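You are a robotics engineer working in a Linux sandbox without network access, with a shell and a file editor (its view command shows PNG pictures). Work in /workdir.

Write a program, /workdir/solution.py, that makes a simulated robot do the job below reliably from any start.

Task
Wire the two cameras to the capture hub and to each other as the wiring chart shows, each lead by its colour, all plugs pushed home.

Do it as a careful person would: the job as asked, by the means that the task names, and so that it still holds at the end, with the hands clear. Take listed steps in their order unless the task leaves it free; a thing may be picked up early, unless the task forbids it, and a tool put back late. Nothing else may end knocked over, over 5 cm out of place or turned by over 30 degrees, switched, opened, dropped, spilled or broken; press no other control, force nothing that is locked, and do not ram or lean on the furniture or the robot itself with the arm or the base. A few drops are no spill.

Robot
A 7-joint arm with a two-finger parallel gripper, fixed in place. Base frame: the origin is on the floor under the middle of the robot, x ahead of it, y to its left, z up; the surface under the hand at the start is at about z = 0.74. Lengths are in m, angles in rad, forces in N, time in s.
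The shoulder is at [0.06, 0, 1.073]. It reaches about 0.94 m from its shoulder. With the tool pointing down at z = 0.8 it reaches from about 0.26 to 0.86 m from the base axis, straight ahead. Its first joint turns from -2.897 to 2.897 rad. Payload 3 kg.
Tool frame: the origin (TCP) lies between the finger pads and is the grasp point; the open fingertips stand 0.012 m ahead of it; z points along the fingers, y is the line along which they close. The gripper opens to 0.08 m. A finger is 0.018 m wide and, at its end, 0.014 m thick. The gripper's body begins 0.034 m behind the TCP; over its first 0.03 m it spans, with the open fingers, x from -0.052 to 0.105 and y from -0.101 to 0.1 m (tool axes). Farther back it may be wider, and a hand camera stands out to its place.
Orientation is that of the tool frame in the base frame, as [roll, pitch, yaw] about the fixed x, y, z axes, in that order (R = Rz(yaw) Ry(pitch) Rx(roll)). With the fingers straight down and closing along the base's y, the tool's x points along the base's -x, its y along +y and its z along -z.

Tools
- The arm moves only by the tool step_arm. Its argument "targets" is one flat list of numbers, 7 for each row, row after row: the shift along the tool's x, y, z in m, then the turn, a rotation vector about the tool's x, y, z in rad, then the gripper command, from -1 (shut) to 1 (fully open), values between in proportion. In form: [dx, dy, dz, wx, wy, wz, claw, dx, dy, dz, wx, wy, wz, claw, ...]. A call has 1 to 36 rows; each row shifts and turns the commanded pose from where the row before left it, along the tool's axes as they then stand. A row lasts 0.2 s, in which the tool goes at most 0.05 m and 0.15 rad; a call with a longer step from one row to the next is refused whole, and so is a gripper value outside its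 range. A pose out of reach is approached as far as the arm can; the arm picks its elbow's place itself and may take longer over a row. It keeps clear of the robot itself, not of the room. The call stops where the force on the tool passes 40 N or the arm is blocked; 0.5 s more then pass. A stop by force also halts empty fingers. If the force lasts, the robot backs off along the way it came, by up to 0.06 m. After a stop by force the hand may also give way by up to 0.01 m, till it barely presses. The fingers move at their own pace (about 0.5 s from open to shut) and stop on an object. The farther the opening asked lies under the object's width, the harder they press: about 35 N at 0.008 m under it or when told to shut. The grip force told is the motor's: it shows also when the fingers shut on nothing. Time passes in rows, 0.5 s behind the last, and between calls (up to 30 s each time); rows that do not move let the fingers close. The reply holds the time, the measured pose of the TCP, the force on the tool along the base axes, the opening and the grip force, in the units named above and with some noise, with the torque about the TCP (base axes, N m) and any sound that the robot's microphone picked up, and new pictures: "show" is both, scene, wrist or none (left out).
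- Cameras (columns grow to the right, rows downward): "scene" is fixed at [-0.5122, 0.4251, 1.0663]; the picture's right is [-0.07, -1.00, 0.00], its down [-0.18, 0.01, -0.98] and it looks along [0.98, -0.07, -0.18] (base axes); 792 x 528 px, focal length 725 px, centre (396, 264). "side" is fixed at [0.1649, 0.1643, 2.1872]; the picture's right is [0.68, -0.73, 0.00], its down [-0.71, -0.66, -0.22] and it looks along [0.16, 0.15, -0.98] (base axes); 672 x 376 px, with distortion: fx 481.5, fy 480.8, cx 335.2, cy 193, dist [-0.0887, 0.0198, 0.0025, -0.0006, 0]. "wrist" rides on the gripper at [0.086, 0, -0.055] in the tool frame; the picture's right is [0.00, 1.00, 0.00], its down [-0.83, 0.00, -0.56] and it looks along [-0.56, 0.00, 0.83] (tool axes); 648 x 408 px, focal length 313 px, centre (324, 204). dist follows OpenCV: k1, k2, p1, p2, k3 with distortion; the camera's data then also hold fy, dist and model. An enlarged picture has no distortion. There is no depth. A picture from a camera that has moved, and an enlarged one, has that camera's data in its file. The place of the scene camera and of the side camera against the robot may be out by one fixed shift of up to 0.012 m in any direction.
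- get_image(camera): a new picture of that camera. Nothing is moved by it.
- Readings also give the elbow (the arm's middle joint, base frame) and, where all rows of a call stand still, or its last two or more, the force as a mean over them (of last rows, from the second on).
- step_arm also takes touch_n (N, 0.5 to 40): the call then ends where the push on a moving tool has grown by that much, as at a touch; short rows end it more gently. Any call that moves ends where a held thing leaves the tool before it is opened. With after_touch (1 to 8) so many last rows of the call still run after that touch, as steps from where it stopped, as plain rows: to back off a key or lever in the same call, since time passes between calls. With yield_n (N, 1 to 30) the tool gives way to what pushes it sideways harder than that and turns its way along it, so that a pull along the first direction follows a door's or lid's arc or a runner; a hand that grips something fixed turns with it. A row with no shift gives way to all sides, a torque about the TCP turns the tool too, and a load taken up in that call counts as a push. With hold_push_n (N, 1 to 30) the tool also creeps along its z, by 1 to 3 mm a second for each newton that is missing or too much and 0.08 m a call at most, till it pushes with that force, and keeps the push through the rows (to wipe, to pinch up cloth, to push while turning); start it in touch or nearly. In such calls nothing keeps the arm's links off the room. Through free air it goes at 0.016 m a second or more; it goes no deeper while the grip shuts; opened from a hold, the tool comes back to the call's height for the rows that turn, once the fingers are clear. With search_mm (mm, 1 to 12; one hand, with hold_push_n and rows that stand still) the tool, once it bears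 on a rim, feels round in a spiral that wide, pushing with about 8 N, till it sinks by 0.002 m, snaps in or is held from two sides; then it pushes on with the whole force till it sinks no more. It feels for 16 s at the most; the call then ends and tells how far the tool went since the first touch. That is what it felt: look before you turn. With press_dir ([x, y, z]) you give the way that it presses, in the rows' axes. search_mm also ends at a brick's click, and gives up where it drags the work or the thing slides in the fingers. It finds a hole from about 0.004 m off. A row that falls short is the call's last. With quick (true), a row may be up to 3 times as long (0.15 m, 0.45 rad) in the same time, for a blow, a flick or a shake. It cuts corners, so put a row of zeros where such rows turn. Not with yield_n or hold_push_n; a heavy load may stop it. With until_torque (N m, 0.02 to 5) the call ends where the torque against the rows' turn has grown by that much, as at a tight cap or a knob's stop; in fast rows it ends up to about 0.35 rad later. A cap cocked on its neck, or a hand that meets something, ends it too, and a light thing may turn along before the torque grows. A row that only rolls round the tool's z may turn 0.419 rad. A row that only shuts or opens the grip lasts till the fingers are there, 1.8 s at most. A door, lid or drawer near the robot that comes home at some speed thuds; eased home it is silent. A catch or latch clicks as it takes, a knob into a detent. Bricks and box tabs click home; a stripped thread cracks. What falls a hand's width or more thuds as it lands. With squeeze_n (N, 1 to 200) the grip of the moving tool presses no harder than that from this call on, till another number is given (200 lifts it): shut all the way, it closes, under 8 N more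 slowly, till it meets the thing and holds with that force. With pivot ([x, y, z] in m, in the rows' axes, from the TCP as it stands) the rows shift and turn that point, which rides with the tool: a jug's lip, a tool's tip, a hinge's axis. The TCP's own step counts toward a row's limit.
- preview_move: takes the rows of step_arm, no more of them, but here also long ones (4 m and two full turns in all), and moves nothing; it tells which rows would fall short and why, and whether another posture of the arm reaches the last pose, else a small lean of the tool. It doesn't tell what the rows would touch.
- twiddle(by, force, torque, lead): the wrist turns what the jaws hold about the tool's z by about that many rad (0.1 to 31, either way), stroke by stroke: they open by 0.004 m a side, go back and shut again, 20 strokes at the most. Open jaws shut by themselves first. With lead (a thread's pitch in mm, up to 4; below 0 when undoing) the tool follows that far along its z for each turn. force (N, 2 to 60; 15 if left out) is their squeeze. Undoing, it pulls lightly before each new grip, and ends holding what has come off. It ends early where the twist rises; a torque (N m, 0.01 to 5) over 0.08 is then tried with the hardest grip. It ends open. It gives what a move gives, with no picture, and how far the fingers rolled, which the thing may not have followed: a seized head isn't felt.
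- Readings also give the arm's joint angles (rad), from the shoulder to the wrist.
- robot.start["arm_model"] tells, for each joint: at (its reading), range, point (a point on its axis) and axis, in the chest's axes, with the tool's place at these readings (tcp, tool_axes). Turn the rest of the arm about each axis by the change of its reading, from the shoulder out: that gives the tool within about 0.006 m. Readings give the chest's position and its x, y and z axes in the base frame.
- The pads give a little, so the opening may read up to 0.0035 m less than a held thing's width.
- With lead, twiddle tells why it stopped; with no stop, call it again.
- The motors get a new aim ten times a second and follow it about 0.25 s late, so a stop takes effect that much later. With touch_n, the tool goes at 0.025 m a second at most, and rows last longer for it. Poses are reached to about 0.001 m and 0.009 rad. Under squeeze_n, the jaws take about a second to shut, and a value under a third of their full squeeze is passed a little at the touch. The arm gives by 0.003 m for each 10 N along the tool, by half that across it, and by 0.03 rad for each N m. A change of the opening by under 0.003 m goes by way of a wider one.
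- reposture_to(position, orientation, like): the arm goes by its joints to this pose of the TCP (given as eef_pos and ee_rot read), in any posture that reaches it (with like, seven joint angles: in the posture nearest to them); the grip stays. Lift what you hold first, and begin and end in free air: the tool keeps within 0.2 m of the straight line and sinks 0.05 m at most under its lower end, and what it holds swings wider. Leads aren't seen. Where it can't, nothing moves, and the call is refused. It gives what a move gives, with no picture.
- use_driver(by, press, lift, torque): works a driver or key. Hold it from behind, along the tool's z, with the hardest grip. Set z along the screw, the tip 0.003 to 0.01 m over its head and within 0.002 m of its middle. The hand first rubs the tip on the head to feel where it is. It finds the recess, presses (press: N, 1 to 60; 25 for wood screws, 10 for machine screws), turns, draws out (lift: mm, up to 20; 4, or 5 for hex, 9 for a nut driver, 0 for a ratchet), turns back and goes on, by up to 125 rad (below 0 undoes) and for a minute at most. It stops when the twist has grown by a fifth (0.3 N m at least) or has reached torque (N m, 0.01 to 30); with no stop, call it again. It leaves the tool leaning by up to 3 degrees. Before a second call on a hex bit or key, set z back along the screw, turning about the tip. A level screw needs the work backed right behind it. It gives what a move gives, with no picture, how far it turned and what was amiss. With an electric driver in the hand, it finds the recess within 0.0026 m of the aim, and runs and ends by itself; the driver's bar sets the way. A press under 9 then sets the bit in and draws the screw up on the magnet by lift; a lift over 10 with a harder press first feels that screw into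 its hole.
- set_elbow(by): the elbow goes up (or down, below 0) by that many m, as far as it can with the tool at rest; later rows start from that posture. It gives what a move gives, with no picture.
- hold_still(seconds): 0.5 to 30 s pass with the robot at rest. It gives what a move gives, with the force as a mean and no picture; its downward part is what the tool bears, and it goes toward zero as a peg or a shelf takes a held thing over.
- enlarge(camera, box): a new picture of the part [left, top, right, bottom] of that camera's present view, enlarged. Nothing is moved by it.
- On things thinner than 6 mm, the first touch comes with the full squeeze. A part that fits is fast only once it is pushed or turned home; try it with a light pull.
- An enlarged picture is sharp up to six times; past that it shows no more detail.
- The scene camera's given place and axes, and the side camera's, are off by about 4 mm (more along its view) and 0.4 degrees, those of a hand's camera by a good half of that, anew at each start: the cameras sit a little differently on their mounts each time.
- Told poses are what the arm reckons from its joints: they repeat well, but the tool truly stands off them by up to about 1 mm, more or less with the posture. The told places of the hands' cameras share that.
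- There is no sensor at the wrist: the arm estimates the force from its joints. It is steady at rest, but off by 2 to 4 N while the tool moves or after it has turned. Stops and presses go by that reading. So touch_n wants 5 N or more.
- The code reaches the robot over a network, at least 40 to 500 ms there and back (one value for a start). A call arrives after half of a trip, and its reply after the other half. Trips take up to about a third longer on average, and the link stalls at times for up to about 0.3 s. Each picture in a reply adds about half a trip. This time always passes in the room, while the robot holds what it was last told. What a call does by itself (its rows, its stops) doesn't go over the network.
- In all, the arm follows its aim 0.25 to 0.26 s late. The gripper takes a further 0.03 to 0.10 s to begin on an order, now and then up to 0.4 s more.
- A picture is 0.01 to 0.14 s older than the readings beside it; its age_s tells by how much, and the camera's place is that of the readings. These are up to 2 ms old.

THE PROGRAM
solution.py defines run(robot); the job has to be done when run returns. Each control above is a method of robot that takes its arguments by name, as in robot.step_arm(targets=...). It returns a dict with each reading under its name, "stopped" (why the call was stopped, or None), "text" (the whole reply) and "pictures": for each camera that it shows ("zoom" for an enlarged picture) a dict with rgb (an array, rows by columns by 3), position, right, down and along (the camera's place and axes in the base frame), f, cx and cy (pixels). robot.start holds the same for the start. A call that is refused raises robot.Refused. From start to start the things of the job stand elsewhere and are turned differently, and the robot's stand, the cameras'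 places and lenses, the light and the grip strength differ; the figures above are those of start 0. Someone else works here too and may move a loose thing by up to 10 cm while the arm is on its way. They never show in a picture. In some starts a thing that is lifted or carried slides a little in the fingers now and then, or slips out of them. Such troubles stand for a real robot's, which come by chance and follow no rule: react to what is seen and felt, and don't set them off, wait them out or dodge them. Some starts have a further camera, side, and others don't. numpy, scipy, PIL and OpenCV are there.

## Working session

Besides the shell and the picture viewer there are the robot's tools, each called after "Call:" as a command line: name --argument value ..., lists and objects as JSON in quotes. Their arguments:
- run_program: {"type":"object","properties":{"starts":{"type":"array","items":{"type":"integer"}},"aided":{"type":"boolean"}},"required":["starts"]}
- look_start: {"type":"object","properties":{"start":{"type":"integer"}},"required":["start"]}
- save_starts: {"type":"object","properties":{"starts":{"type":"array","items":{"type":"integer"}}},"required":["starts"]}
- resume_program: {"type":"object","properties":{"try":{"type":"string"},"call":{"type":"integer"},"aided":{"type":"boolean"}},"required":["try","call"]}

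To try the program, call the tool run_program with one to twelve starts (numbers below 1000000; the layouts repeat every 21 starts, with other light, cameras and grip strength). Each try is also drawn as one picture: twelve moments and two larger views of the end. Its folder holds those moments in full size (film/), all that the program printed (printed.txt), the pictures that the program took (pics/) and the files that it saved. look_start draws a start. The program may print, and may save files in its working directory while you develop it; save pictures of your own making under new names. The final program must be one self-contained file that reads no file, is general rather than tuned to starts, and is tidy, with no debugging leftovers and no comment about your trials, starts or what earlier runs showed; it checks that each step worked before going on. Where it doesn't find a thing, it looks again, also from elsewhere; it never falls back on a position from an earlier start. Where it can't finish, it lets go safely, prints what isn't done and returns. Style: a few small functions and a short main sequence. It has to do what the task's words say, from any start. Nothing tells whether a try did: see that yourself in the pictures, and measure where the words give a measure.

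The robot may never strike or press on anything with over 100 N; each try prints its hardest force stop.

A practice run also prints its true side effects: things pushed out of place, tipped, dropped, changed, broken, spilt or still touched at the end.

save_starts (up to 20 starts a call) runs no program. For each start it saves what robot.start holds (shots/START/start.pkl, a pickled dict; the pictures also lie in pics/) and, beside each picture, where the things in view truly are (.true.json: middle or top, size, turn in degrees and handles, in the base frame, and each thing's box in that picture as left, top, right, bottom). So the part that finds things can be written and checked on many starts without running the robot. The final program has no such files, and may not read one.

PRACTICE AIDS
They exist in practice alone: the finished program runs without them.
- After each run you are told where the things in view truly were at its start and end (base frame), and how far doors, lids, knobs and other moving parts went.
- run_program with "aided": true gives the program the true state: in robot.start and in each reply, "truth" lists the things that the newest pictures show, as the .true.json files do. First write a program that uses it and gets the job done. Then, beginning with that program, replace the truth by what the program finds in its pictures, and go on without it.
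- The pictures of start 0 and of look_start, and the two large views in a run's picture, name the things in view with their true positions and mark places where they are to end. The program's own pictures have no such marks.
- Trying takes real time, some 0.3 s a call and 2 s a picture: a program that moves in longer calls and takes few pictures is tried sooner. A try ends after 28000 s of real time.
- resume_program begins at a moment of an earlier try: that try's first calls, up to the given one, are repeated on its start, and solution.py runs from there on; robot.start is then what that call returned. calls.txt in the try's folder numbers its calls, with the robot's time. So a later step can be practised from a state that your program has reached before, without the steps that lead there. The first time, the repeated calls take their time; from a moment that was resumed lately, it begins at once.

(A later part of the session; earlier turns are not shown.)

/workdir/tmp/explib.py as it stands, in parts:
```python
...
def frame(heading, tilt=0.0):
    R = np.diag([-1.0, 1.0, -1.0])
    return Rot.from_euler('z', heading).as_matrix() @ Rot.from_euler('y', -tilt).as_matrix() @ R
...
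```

```bash
cd /workdir && cat > src/a_base.py <<'EOF'
"""Wires the two cameras and the capture hub as the wiring chart shows.

A pose is [x, y, z, yaw, pitch, roll] in the rig's frame: the origin lies on the bench
under the middle of the hub's face, x points into the devices, y left, z up.
A plug's own frame sits in the middle of its body, x toward the tip. The hand's own frame
sits at the TCP, x away from the wrist camera, z from the fingertips toward the wrist.
"""
from collections import Counter, namedtuple
from itertools import combinations, product

import cv2
import numpy as np
from scipy import ndimage
from scipy.spatial.transform import Rotation

MM, DEG = 0.001, np.pi / 180
BENCH_Z = 0.74
COLOURS = ("red", "green", "blue", "yellow", "black")

# The plugs, the devices (boxes from their low to their high corner) and the sockets from left to right.
Kind = namedtuple("Kind", "name width tip hole")
POWER = Kind("power", 13 * MM, 9 * MM, (3.5 * MM, 3.5 * MM))
DATA = Kind("data", 18 * MM, 9 * MM, (6.8 * MM, 3.0 * MM))
SYNC = Kind("sync", 13 * MM, 14 * MM, (2.4 * MM, 2.4 * MM))
BODY_LENGTH, BODY_HEIGHT, RELIEF_LENGTH = 30 * MM, 12 * MM, 10 * MM
DEVICES = np.array([[[0, 130, 36], [120, 230, 74]], [[0, -94, 0], [107, 94, 74]],
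                    [[0, -230, 36], [120, -130, 74]]]) * MM
CHART_ZONE = np.array([[[85 + 0.4 * z, -310, z], [400, 310, z + 50]] for z in range(0, 300, 50)]) * MM
Socket = namedtuple("Socket", "device kind y")
SOCKETS = [Socket(device, kind, y * MM) for device, kind, y in (
    ("camera A", POWER, 213), ("camera A", DATA, 180), ("camera A", SYNC, 147),
    ("the hub", POWER, 66), ("the hub", DATA, 22), ("the hub", DATA, -22), ("the hub", POWER, -66),
    ("camera B", POWER, -147), ("camera B", DATA, -180), ("camera B", SYNC, -213))]
SOCKET_Z = 50 * MM

# The robot.
SHOULDER = np.array([0.06, 0, 1.073])
TOOL_AXES = np.diag([-1.0, 1.0, -1.0])
WIDE_OPEN, FINGER_WIDTH, FINGER_THICKNESS, FINGERTIP = 80 * MM, 18 * MM, 14 * MM, 12 * MM
TRAVEL_Z, CARRY_Z = 112 * MM, 70 * MM


class Trouble(Exception):
    """A step did not work out."""


# ---------------------------------------------------------------- geometry

def pose(x=0.0, y=0.0, z=0.0, yaw=0.0, pitch=0.0, roll=0.0):
    return np.array([x, y, z, yaw, pitch, roll], float)


def axes(p):
    (cy, cp, cr), (sy, sp, sr) = np.cos(p[3:]), np.sin(p[3:])
    return np.array([[cy * cp, cy * sp * sr - sy * cr, cy * sp * cr + sy * sr],
                     [sy * cp, sy * sp * sr + cy * cr, sy * sp * cr - cy * sr],
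                     [-sp, cp * sr, cp * cr]])


def as_pose(position, R):
    return pose(*position, np.arctan2(R[1, 0], R[0, 0]), -np.arcsin(np.clip(R[2, 0], -1, 1)),
                np.arctan2(R[2, 1], R[2, 2]))


def place(p, points):
    """Points given in the frame p, in the frame that p is given in."""
    return np.asarray(points) @ axes(p).T + p[:3]


def local(p, points):
    return (np.asarray(points) - p[:3]) @ axes(p)


def compose(a, b):
    return as_pose(place(a, b[:3]), axes(a) @ axes(b))


def invert(p):
    return as_pose(local(p, np.zeros(3)), axes(p).T)


def level(p, z=0.0):
    return pose(p[0], p[1], z, p[3])


def raised(p, z):
    return pose(p[0], p[1], z, *p[3:])


def distance(a, b):
    return np.linalg.norm(np.subtract(a[:2], b[:2]))


def wrap(angle, period=2 * np.pi):
    return (angle + period / 2) % period - period / 2


def lattice(*lines):
    return np.stack(np.meshgrid(*lines, indexing="ij"), -1)


def block(low, high, step=np.inf):
    """Points filling a box at most step apart; its corners alone without a step."""
    counts = np.maximum(np.ceil(np.abs(np.subtract(high, low)) / step), np.not_equal(low, high)).astype(int) + 1
    return lattice(*map(np.linspace, low, high, counts)).reshape(-1, 3)


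def ring(x, radius):
    angles = np.linspace(0, 2 * np.pi, 20, endpoint=False)
    return np.stack([np.full(20, x), radius * np.cos(angles), radius * np.sin(angles)], 1)


def both_sides(points, opening):
    return [(points + [0, opening / 2, 0]) * [1, side, 1] for side in (1, -1)]


def plug_shape(kind):
    """The convex parts of a plug: its rounded body and its strain relief."""
    radius = 1.8 * MM
    half = np.array([BODY_LENGTH, kind.width, BODY_HEIGHT]) / 2
    ball = block([-1] * 3, [1] * 3, 0.5)
    ball = ball[np.abs(ball).max(1) == 1]
    ball *= radius / np.linalg.norm(ball, axis=1, keepdims=True)
    body = np.vstack([c + ball[(ball * c >= 0).all(1)] for c in block(radius - half, half - radius)])
    return [body, np.vstack([ring(-half[0], 4 * MM), ring(-half[0] - RELIEF_LENGTH, 2.7 * MM)])]


def hole_shape(socket):
    w, h = socket.kind.hole
    return (block([0, -w, -h], [0, w, h]) if socket.kind is DATA else ring(0, w)) + [0, socket.y, SOCKET_Z]


def home(socket):
    """The pose of a plug that is pushed home."""
    return pose(-BODY_LENGTH / 2, socket.y, SOCKET_Z)


def pad_shape(opening):
    return both_sides(block([-8.75, 0, -8.6], [8.75, 9.3, 6]) * MM, opening)


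def finger_shape(opening, step=np.inf):
    tip = block([-9, 0, -12], [9, 14, 7], step / MM)
    root = block([-10, 8, 7], [10, 15, 35], step / MM)
    root[:, 1] += np.minimum(root[:, 2] - 7, 18) * np.where(root[:, 1] > 11, 0.7, 0.25)
    return both_sides(tip * MM, opening) + both_sides(root * MM, opening)


HAND_UNDERSIDE = MM * np.vstack([block([-22, -101, 35], [22, 101, 35], 9), block([-30, -35, 35], [30, 35, 35], 15),
                                 block([30, -14, 47], [54, 14, 47], 12), block([-98, -13, 53], [-30, 13, 53], 13),
                                 block([-114, -13, 75], [-114, 13, 75])])
FINGER = np.vstack(finger_shape(0, 8 * MM))
EOF
cat > src/b_view.py <<'EOF'


# ---------------------------------------------------------------- pictures

class View:
    """A picture of the wrist camera, placed in the rig's frame."""

    def __init__(self, picture, arm):
        self.rgb = picture["rgb"].astype(np.float32) / np.float32(arm.white)
        self.grey = self.rgb.mean(2)
        self.hand, self.opening, self.obstacles = arm.hand, arm.opening, arm.obstacles()
        self.eye = local(arm.frame, picture["position"]) + axes(self.hand) @ arm.mount_error
        self.axes = axes(arm.frame).T @ np.array([picture[k] for k in ("right", "down", "along")]).T
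        self.f, self.centre = picture["f"], np.array([picture["cx"], picture["cy"]]) - 0.5
        self.tints = {}

    def project(self, points):
        """Pixels and depths of points."""
        p = (np.asarray(points) - self.eye) @ self.axes
        depth = np.maximum(p[..., 2], 1e-3)
        return self.centre + self.f * p[..., :2] / depth[..., None], depth

    def sample(self, image, pixels):
        """The image's values at these pixels; NaN outside of it."""
        return ndimage.map_coordinates(image, np.moveaxis(pixels[..., ::-1], -1, 0), order=1, cval=np.nan)

    def at(self, image, points):
        return self.sample(image, self.project(points)[0])

    def covered_by(self, parts, margin):
        mask = np.zeros(self.grey.shape, np.uint8)
        for part in parts:
            pixels, depth = self.project(part)
            if depth.min() > 5 * MM:
                cv2.fillConvexPoly(mask, cv2.convexHull(np.round(pixels).astype(np.int32)), 1)
        return cv2.dilate(mask, np.ones((2 * margin + 1,) * 2, np.uint8)) > 0

    def contrast(self, colour):
        """An image that is high on things of this colour and drops at their edges."""
        r, g, b = np.moveaxis(self.rgb, 2, 0)
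        if colour == "black":
            return -0.6 * self.rgb.max(2)
        return {"red": r - np.maximum(g, b), "green": g - np.maximum(r, b),
                "blue": b - np.maximum(r, g), "yellow": np.minimum(r, g) - b}[colour]

    def tint(self, colour):
        """Per pixel, from 0 to 1, how surely this colour shows; NaN where a lead would be hidden."""
        if not self.tints:
            value = self.rgb.max(2)
            shares = np.array([self.contrast(c) for c in COLOURS[:4]]) / (value + 12)
            for c, share in zip(COLOURS, shares):
                self.tints[c] = np.clip((share - 0.13) / 0.2, 0, 1) * (share == shares.max(0))
            window = np.ones((int(34 * MM * self.f / self.eye[2]) | 1,) * 2, np.uint8)
            ground = cv2.morphologyEx(cv2.blur(value, (3, 3)), cv2.MORPH_CLOSE, window)
            black = np.clip((0.66 - value / (ground + 1)) / 0.26, 0, 1) * np.clip((0.3 - shares.max(0)) / 0.1, 0, 1)
            whole_rig = block(DEVICES.min((0, 1)), DEVICES.max((0, 1)))
            black[(ground < 0.45 * np.percentile(value, 80)) | self.covered_by([whole_rig], 2)] = np.nan
            self.tints["black"] = black
            hidden = self.covered_by([place(self.hand, p) for p in finger_shape(self.opening)], 4)
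            hidden |= self.covered_by([block(*box) for box in self.obstacles], 2)
            for image in self.tints.values():
                image[hidden] = np.nan
        return self.tints[colour]


def shows(views, colour, points):
    """From 0 to 1, how surely the views agree that something of this colour is at these points."""
    values = np.array([v.at(v.tint(colour), points) for v in views])
    return np.where(np.isfinite(values).sum(0) > 1, np.fmin.reduce(values), 0)


def silhouette(view, parts, at):
    """Points on the outline of convex parts as the view sees them, and the outline's normals."""
    hulls = []
    for part in parts:
        pixels = view.project(place(at, part))[0]
        order = cv2.convexHull(pixels.astype(np.float32), returnPoints=False)[:, 0]
        sides = np.roll(pixels[order], -1, 0) - pixels[order]
        lengths = np.linalg.norm(sides, axis=1) + 1e-9
        hulls.append((part[order], pixels[order], sides[:, ::-1] * [1, -1] / lengths[:, None], lengths))
    found = []
    for corners, _, normals, lengths in hulls:
        ends = np.cumsum(lengths)
        along = (np.arange(60) + 0.5) / 60 * ends[-1]
        k = np.searchsorted(ends, along)
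        share = ((ends[k] - along) / lengths[k])[:, None]
        points = share * corners[k] + (1 - share) * np.roll(corners, -1, 0)[k]
        pixels = view.project(place(at, points))[0]
        keep = ~np.any([(((pixels[:, None] - c) * n).sum(2) < -0.3).all(1) for _, c, n, _ in hulls], 0)
        found.append((points[keep], normals[k][keep]))
    return [np.vstack(column) for column in zip(*found)]


def find_edges(view, image, points, normals, reach):
    """For each point, the pixel within reach along its normal where the image drops most, and by how much."""
    pixels, depth = view.project(points)
    scale = view.f / np.median(depth)
    span = max(reach * scale, 2.0)
    steps = np.arange(-span - 1, span + 1.01, 0.5)
    profile = view.sample(image, pixels[:, None] + steps[:, None] * normals[:, None])
    drop = np.nan_to_num(profile[:, :-4] - profile[:, 4:])
    best = np.argmax(drop * (1 - 0.5 * (steps[2:-2] / span) ** 2), 1)
    weights = np.maximum(drop, 1e-6) ** 2 * (np.abs(np.arange(drop.shape[1]) - best[:, None]) <= 2)
    offset = (weights * steps[2:-2]).sum(1) / weights.sum(1)
    shown = np.isfinite(profile[:, len(steps) // 2])
    return pixels + offset[:, None] * normals, np.where(shown, drop[np.arange(len(best)), best], np.nan), scale


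def fit(parts, views, colour, guess, slack, reach, start=pose()):
    """Fits the outline of convex parts to edges in the views.

    slack tells how far the pose is expected to lie from guess, in guess's own axes; the search
    begins start away from it. Returns the pose and the share of the outline that lies on an edge.
    """
    images = [cv2.GaussianBlur(v.contrast(colour) / (np.median(v.grey[::4, ::4]) + 20), (0, 0), 1.0) for v in views]

    def misses(change):
        at = compose(guess, change)
        return np.concatenate([((v.project(place(at, p))[0] - e) * n).sum(1) / s for v, p, n, e, _, s in matches])

    change = start
    for span in np.geomspace(reach, 0.6 * MM, 6):
        matches, at = [], compose(guess, change)
        for view, image in zip(views, images):
            points, normals = silhouette(view, parts, at)
            matches.append((view, points, normals, *find_edges(view, image, place(at, points), normals, span)))
        strength = np.concatenate([m[4] for m in matches])
        weight = np.clip(np.nan_to_num(strength) / 0.04, 0, 1)
        for _ in range(2):
            error = misses(change)
            slope = np.stack([(misses(change + 1e-5 * e) - error) / 1e-5 for e in np.eye(6)], 1)
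            trust = weight / (1 + (3 * error / span) ** 2) / (1.2 * MM) ** 2
            change = change - np.linalg.solve(slope.T * trust @ slope + np.diag(slack ** -2.0),
                                              slope.T * trust @ error + change / slack ** 2)
    on_edge = (weight > 0.5) & (np.abs(misses(change)) < 0.4 * MM)
    return compose(guess, change), on_edge.sum() / max(np.isfinite(strength).sum(), 50)


def best_fit(parts, views, colour, guess, slack, reach, starts, enough):
    """The best of fits begun at several starts; the first that is good enough ends the search."""
    fits = []
    for start in starts:
        fits.append(fit(parts, views, colour, guess, slack, reach, start))
        if fits[-1][1] > enough:
            break
    return max(fits, key=lambda found: found[1])
EOF
cat > src/c_arm.py <<'EOF'


# ---------------------------------------------------------------- the arm

class Arm:
    """Moves the hand and takes pictures, all in the rig's frame."""

    def __init__(self, robot):
        self.robot, self.reply, self.claw = robot, robot.start, 1.0
        self.frame, self.mount_error, self.white = pose(z=BENCH_Z), np.zeros(3), np.ones(3)
        self.seated, self.heard = set(), ""

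    @property
    def hand(self):
        tool = Rotation.from_euler("xyz", self.reply["ee_rot"]).as_matrix()
        return compose(invert(self.frame), as_pose(self.reply["eef_pos"], tool @ TOOL_AXES))

    @property
    def opening(self):
        return self.reply["width"]

    def obstacles(self):
        """The boxes round the devices and the seated plugs."""
        plugs = [[[-BODY_LENGTH - RELIEF_LENGTH, s.y - s.kind.width / 2, SOCKET_Z - BODY_HEIGHT / 2],
                  [0, s.y + s.kind.width / 2, SOCKET_Z + BODY_HEIGHT / 2]] for s in self.seated]
        return np.array([*DEVICES, *plugs])

    def stretch(self, hand):
        """How far the arm has to stretch for this pose: under 0 with ease, over 1 not at all."""
        up = axes(hand)[:, 2]
        wrist = hand[:3] + 0.207 * up - local(self.frame, SHOULDER)
        bearing = np.arctan2(wrist[1], wrist[0])
        if not -112 * DEG < hand[3] - bearing < 190 * DEG or abs(hand[3]) > 155 * DEG:
            return np.inf
        outward = wrist - up * (wrist @ up)
        return (np.linalg.norm(wrist - 0.088 * outward / np.linalg.norm(outward)) - 0.67) / 0.033

    def fits(self, hand, opening, margin=4 * MM):
        """Whether the hand can come down to this pose without touching the rig or the chart."""
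        if self.stretch(hand) > 1:
            return False
        points = place(hand, np.vstack([HAND_UNDERSIDE, FINGER + np.sign(FINGER + 1e-9) * [0, opening / 2, 0]]))
        boxes = np.vstack([self.obstacles(), CHART_ZONE])[:, :, None]
        inside = (points[:, :2] > boxes[:, 0, :, :2] - margin).all(2) & (points < boxes[:, 1] + margin).all(2)
        return not inside.any()

    def step(self, rows, **options):
        """Runs rows of shifts and turns along the hand's own axes; tells why they were stopped, if so."""
        targets = [float(v) for row in rows for v in (*TOOL_AXES @ row[:3], *TOOL_AXES @ row[3:], self.claw)]
        self.reply = self.robot.step_arm(targets=targets, **options)
        self.heard += "".join(line for line in self.reply["text"].splitlines() if line.startswith("heard"))
        return self.reply["stopped"]

    def rows(self, goals, pace):
        path = [self.hand]
        for goal in goals:
            change = goal - path[-1]
            count = int(max(np.linalg.norm(change[:3]) / 0.045, np.abs(change[3:]).sum() / 0.14) / pace) + 1
            path += [*np.linspace(path[-1], goal, count + 1)[1:], goal]
        return [np.r_[local(a, b[:3]), Rotation.from_matrix(axes(a).T @ axes(b)).as_rotvec()]
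                for a, b in zip(path, path[1:])]

    def move(self, *goals, pace=1.0):
        rows = self.rows(goals, pace)
        for first in range(0, len(rows), 36):
            if self.step(rows[first:first + 36]):
                raise Trouble(f"the hand was stopped ({self.reply['stopped']})")

    def feel(self, goal):
        """Moves slowly to goal or to a touch on the way; tells how far from goal it ended."""
        self.step(self.rows([goal], 0.12), touch_n=12)
        return np.linalg.norm(goal[:3] - self.hand[:3])

    def travel(self, goal, *further):
        """Goes to goal above everything on the bench, and on from there."""
        over = [raised(p, TRAVEL_Z) for p in (self.hand, goal) if p[2] < TRAVEL_Z - 3 * MM]
        self.move(*over, goal, *further)

    def aim_jaws(self, opening):
        """Sets the opening that the jaws take on during the next move."""
        self.claw = float(np.clip(2 * opening / WIDE_OPEN - 1, -1, 1))

    def jaws(self, opening):
        self.aim_jaws(opening)
        self.step(np.zeros((4, 6)))

    def look(self, box=None):
        reply = self.robot.enlarge(camera="wrist", box=box) if box else self.robot.get_image(camera="wrist")
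        return View(reply["pictures"]["zoom" if box else "wrist"], self)

    def look_from(self, hand, box=None):
        self.travel(hand)
        return self.look(box)
EOF
cat > src/d_rig.py <<'EOF'


# ---------------------------------------------------------------- the rig and its chart

BETWEEN_FINGERS, MIDDLE_OF_PICTURE = [216, 262, 432, 398], [162, 102, 486, 306]


def rig_template(step):
    """The brightness of the devices' tops, and where it counts."""
    x, y = np.moveaxis(np.abs(lattice(np.arange(0, 0.12, step), np.arange(-0.23, 0.23, step)) + step / 2), 2, 0)
    camera, hub = y > 0.13, (y < 0.093) & (x < 0.106)
    letters = (np.abs(y - 0.18) < 0.014) & (np.abs(x - 0.05) < 0.03)
    name = (y < 0.063) & (np.abs(x - 0.035) < 0.007)
    return np.select([letters, camera, name], [0.3, 1.0, 0.7], 0.2).astype(np.float32), np.float32(camera | hub)


def match_rig(view, guess):
    """The pose near guess where the view looks most like the three devices, and the likeness."""
    image = np.log(view.grey + 10)
    for step, span, turns in ((4 * MM, 0.28, np.arange(-30, 31, 3)), (2 * MM, 0.02, np.arange(-3, 3.1, 0.5))):
        template, mask = rig_template(step)
        grid = lattice(np.arange(-span, 0.12 + span, step) + step / 2, np.arange(-0.23 - span, 0.23 + span, step) + step / 2,
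                       [DEVICES[0, 1, 2]])[:, :, 0]
        matches = []
        for turned in (guess + pose(yaw=turn * DEG) for turn in turns):
            top = np.nan_to_num(view.at(image, place(turned, grid)), nan=np.median(image))
            scores = cv2.matchTemplate(top, template, cv2.TM_CCOEFF_NORMED, mask=mask)
            scores = np.where(scores <= 1, scores, 0)
            shift = np.array(np.unravel_index(scores.argmax(), scores.shape)) * step - span
            matches.append((compose(turned, pose(*shift)), scores.max()))
        guess, likeness = max(matches, key=lambda match: match[1])
    return guess, likeness


def find_rig(arm):
    """Looks over the bench till the devices show; sets the arm's frame on them and the camera's white."""
    for bearing in np.array([45, 20, 70, 95, 45, -5, -30]) * DEG:
        view = arm.look_from(compose(pose(yaw=bearing), pose(0.58, 0, 0.41)))
        rig, likeness = match_rig(view, compose(pose(yaw=bearing), pose(0.7)))
        if likeness > 0.75:
            bench = place(rig, block([-0.15, -0.25, 0], [-0.04, 0.25, 0], 0.01))
            white = np.array([np.nanmedian(view.at(view.rgb[..., k], bench)) for k in range(3)])
            arm.frame, arm.white = compose(arm.frame, rig), white / white.mean()
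            return
    raise Trouble("the devices are not to be seen")


def calibrate_camera(arm):
    """Finds how the wrist camera sits on its mount, from where it sees the finger pads."""
    arm.aim_jaws(30 * MM)
    starts = [pose(0, y * MM, z * MM) for y, z in product((0, -4, 4), repeat=2)]
    for y in (0.0, 0.08, -0.08, 0.16):
        view = arm.look_from(pose(-0.2, y, TRAVEL_Z, 0, 14 * DEG), BETWEEN_FINGERS)
        pads, quality = best_fit(pad_shape(view.opening), [view], "black", view.hand,
                                 pose(*[5 * MM] * 3, *[1e-4] * 3), 5 * MM, starts, 0.7)
        if quality > 0.55:
            arm.mount_error = -local(view.hand, pads[:3])
            return
    raise Trouble("the finger pads are not to be made out")


def socket_views(arm, back):
    arm.aim_jaws(WIDE_OPEN)
    return [arm.look_from(pose(-back, device[:, 1].mean(), TRAVEL_Z), MIDDLE_OF_PICTURE) for device in DEVICES]


def locate_sockets(arm):
    """Sets the arm's frame exactly, by the holes of all the sockets."""
    starts = [pose(x * MM, y * MM) for x, y in product((0, -5, 5), repeat=2)]
    for back in (45 * MM, 60 * MM, 30 * MM):
        rig, quality = best_fit([hole_shape(s) for s in SOCKETS], socket_views(arm, back), "black", pose(),
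                                pose(8 * MM, 8 * MM, 1 * MM, 2 * DEG, 1e-4, 1e-4), 5 * MM, starts, 0.6)
        if quality > 0.4:
            arm.frame = compose(arm.frame, level(rig))
            return
    raise Trouble("the sockets are not to be made out")


def chart_marks(view):
    """The colours of the chart's row of plug marks from left to right, if the whole row shows."""
    marks = []
    for colour in COLOURS:
        solid = cv2.morphologyEx(np.uint8(view.tint(colour) > 0.5), cv2.MORPH_OPEN, np.ones((8, 5), np.uint8))
        _, _, sizes, centres = cv2.connectedComponentsWithStats(solid)
        marks += [(centre, colour) for centre, size in zip(centres, sizes) if size[2] < 20 and 9 < size[3] < 36]
    centres = np.array([centre for centre, _ in marks]).reshape(-1, 2)
    for a, b in combinations(centres, 2):
        along = (b - a) / np.linalg.norm(b - a)
        row = [mark for mark in marks if abs((mark[0] - a) @ [-along[1], along[0]]) < 4]
        colours = [colour for _, colour in sorted(row, key=lambda mark: -mark[0][0])]
        if sorted(colours) == sorted(2 * COLOURS):
            return colours
    return []


def read_chart(arm):
    """For each colour, its two sockets from left to right."""
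    for x, y in ((-0.06, 0), (-0.06, 0.07), (-0.06, -0.07), (-0.11, 0), (-0.02, 0)):
        marks = chart_marks(arm.look_from(pose(x, y, 0.3, 0, -22 * DEG)))
        wiring = {colour: [s for s, mark in zip(SOCKETS, marks) if mark == colour] for colour in marks}
        if wiring and all(left.kind is right.kind for left, right in wiring.values()):
            return wiring
    raise Trouble("the chart is not to be read")
EOF
cat > src/e_leads.py <<'EOF'


# ---------------------------------------------------------------- finding the leads

BENCH_STEP = 2 * MM
BENCH_GRID = lattice(np.arange(-0.31, 0.12, BENCH_STEP), np.arange(-0.53, 0.49, BENCH_STEP), [BODY_HEIGHT / 2])[:, :, 0]


def survey(arm, back=0.0):
    """For each colour, a map over BENCH_GRID of where it shows."""
    arm.aim_jaws(WIDE_OPEN)
    stations = sorted((0.25, -0.02, -0.29), reverse=bool(arm.hand[1] > 0))
    views = [arm.look_from(pose(-0.167 - back, y, 0.29, 0, 3 * DEG)) for y in stations]
    nearness = np.array([np.linalg.norm(BENCH_GRID - v.eye, axis=2) ** -8 for v in views])
    maps = {}
    for colour in COLOURS:
        seen = np.array([v.at(v.tint(colour), BENCH_GRID) for v in views])
        weights = nearness * np.isfinite(seen)
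        maps[colour] = np.float32((np.nan_to_num(seen) * weights).sum(0) / (weights.sum(0) + 1e-9))
    return maps


def plug_kernel(kind, yaw):
    """Weights that favour a plug's body with a cable behind it and nothing of its colour beside it."""
    line = np.arange(-21, 22) * BENCH_STEP
    x, y, _ = np.moveaxis(local(pose(yaw=yaw), lattice(line, line, [0])[:, :, 0]), 2, 0)
    aside = np.abs(y) - kind.width / 2
    body = (np.abs(x) < 14 * MM) & (aside < -1 * MM)
    cable = (x < -15 * MM) & (x > -38 * MM) & (np.abs(y) < 2 * MM)
    flanks = (np.abs(x) < 20 * MM) & (aside > 3 * MM) & (aside < 7 * MM)
    shoulders = (np.abs(np.abs(x) - 26 * MM) < 5 * MM) & (np.abs(np.abs(y) - 8 * MM) < 2.5 * MM)
    return np.float32(sum(w * part / part.sum() for w, part in ((0.8, body), (0.2, cable), (-0.3, flanks), (-0.4, shoulders))))


def find_plugs(maps, colour, kind, count):
    """The rough poses of up to count loose plugs of this colour, from left to right."""
    yaws = np.arange(-180, 180, 12) * DEG
    scores = np.array([cv2.filter2D(maps[colour], -1, plug_kernel(kind, yaw)) for yaw in yaws])
    plugs = []
    while len(plugs) < count and scores.max() > 0.58:
        turn, row, column = np.unravel_index(scores.argmax(), scores.shape)
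        plugs.append(pose(*BENCH_GRID[row, column], yaws[turn]))
        scores[:, (np.abs(local(plugs[-1], BENCH_GRID)[..., :2]) < [34 * MM, 12 * MM]).all(2)] = 0
    return sorted(plugs, key=lambda plug: -plug[1])


def close_views(arm, spot):
    """Three views of a spot on the bench, from different sides."""
    views = []
    for x, y in ((-45, 62), (-45, -62), (25, 0)):
        hand = pose(spot[0] + x * MM, spot[1] + y * MM, TRAVEL_Z)
        inward = local(arm.frame, SHOULDER)[:2] - hand[:2]
        while not arm.fits(hand, WIDE_OPEN):
            hand[:2] += 0.01 * inward
        views.append(arm.look_from(hand))
    return views


def measure_plug(views, colour, kind, rough):
    """The exact pose of the plug that lies near rough."""
    starts = [pose(), pose(yaw=np.pi), pose(roll=0.7), pose(roll=-0.7), pose(z=6 * MM), pose(yaw=0.3), pose(yaw=-0.3),
              pose(z=3 * MM, roll=np.pi / 2)]
    slack = pose(10 * MM, 10 * MM, 6 * MM, 3.0, 0.3, 0.8)
    plug, quality = best_fit(plug_shape(kind), views, colour, rough, slack, 5 * MM, starts, 0.8)
    if quality < 0.4:
        raise Trouble(f"the {colour} plug is not where it was seen")
    plug[5] = wrap(plug[5], np.pi if kind is DATA else np.pi / 2)
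    return plug


def trace_cable(views, colour, plug):
    """Poses along the cable behind a plug, 5 mm apart, each facing the plug."""
    spot = place(plug, [-BODY_LENGTH / 2 - RELIEF_LENGTH, 0, 0])
    choices = lattice(np.linspace(-0.3, 0.3, 7), np.linspace(-0.25, 0.25, 9), np.linspace(-0.4, 0.4, 5)).reshape(-1, 3)
    kink, bend, slope = choices.T[:, :, None]
    yaw, path = plug[3], []
    while len(path) < 26:
        yaws = yaw + kink + bend * (np.arange(5) + 0.5)
        ahead = spot + 5 * MM * np.stack([-np.cos(yaws), -np.sin(yaws), slope + 0 * yaws], 2).cumsum(1)
        ahead[..., 2] = np.maximum(ahead[..., 2], 2 * MM)
        scores = shows(views, colour, ahead).mean(1) - np.abs(choices) @ [0.2, 0.2, 0] - 0.1 * choices[:, 2]
        best = scores.argmax()
        if scores[best] < 0.25:
            break
        spot, yaw = ahead[best, 0], yaws[best, 0] + bend[best, 0] / 2
        path.append(pose(*spot, wrap(yaw)))
    return path


def is_covered(views, colour, kind, plug):
    """Whether another lead lies across the plug or hangs over it."""
    above = block([-22 * MM, -4 * MM, 7 * MM], [BODY_LENGTH / 2 + kind.tip, 4 * MM, 40 * MM], 2 * MM)
    points = place(level(plug, plug[2]), above)
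    return sum((shows(views, other, points) > 0.6).sum() for other in COLOURS if other != colour) > 4


def crowding(views, colour, hand, opening):
    """How much of the leads is in the way of fingers that come down to hand; 1 for a cable under both tips."""
    half = opening / 2 + FINGER_THICKNESS + 1 * MM
    zone = lattice(np.arange(-11, 12, 2) * MM, np.arange(-half, half, 2 * MM), np.array([2.5, 8, 13, 19, 25, 31]) * MM)
    points = place(level(hand), zone)
    under_tips = np.abs(zone[..., 1]) > opening / 2
    taken = np.any([(shows(views, c, points) > 0.6) & (under_tips | (c != colour)) for c in COLOURS], 0)
    return (taken * np.where(under_tips, 1, 2) * [1, 0, 4, 4, 2, 2]).sum() / 50
EOF
```

```text
(no output)
```

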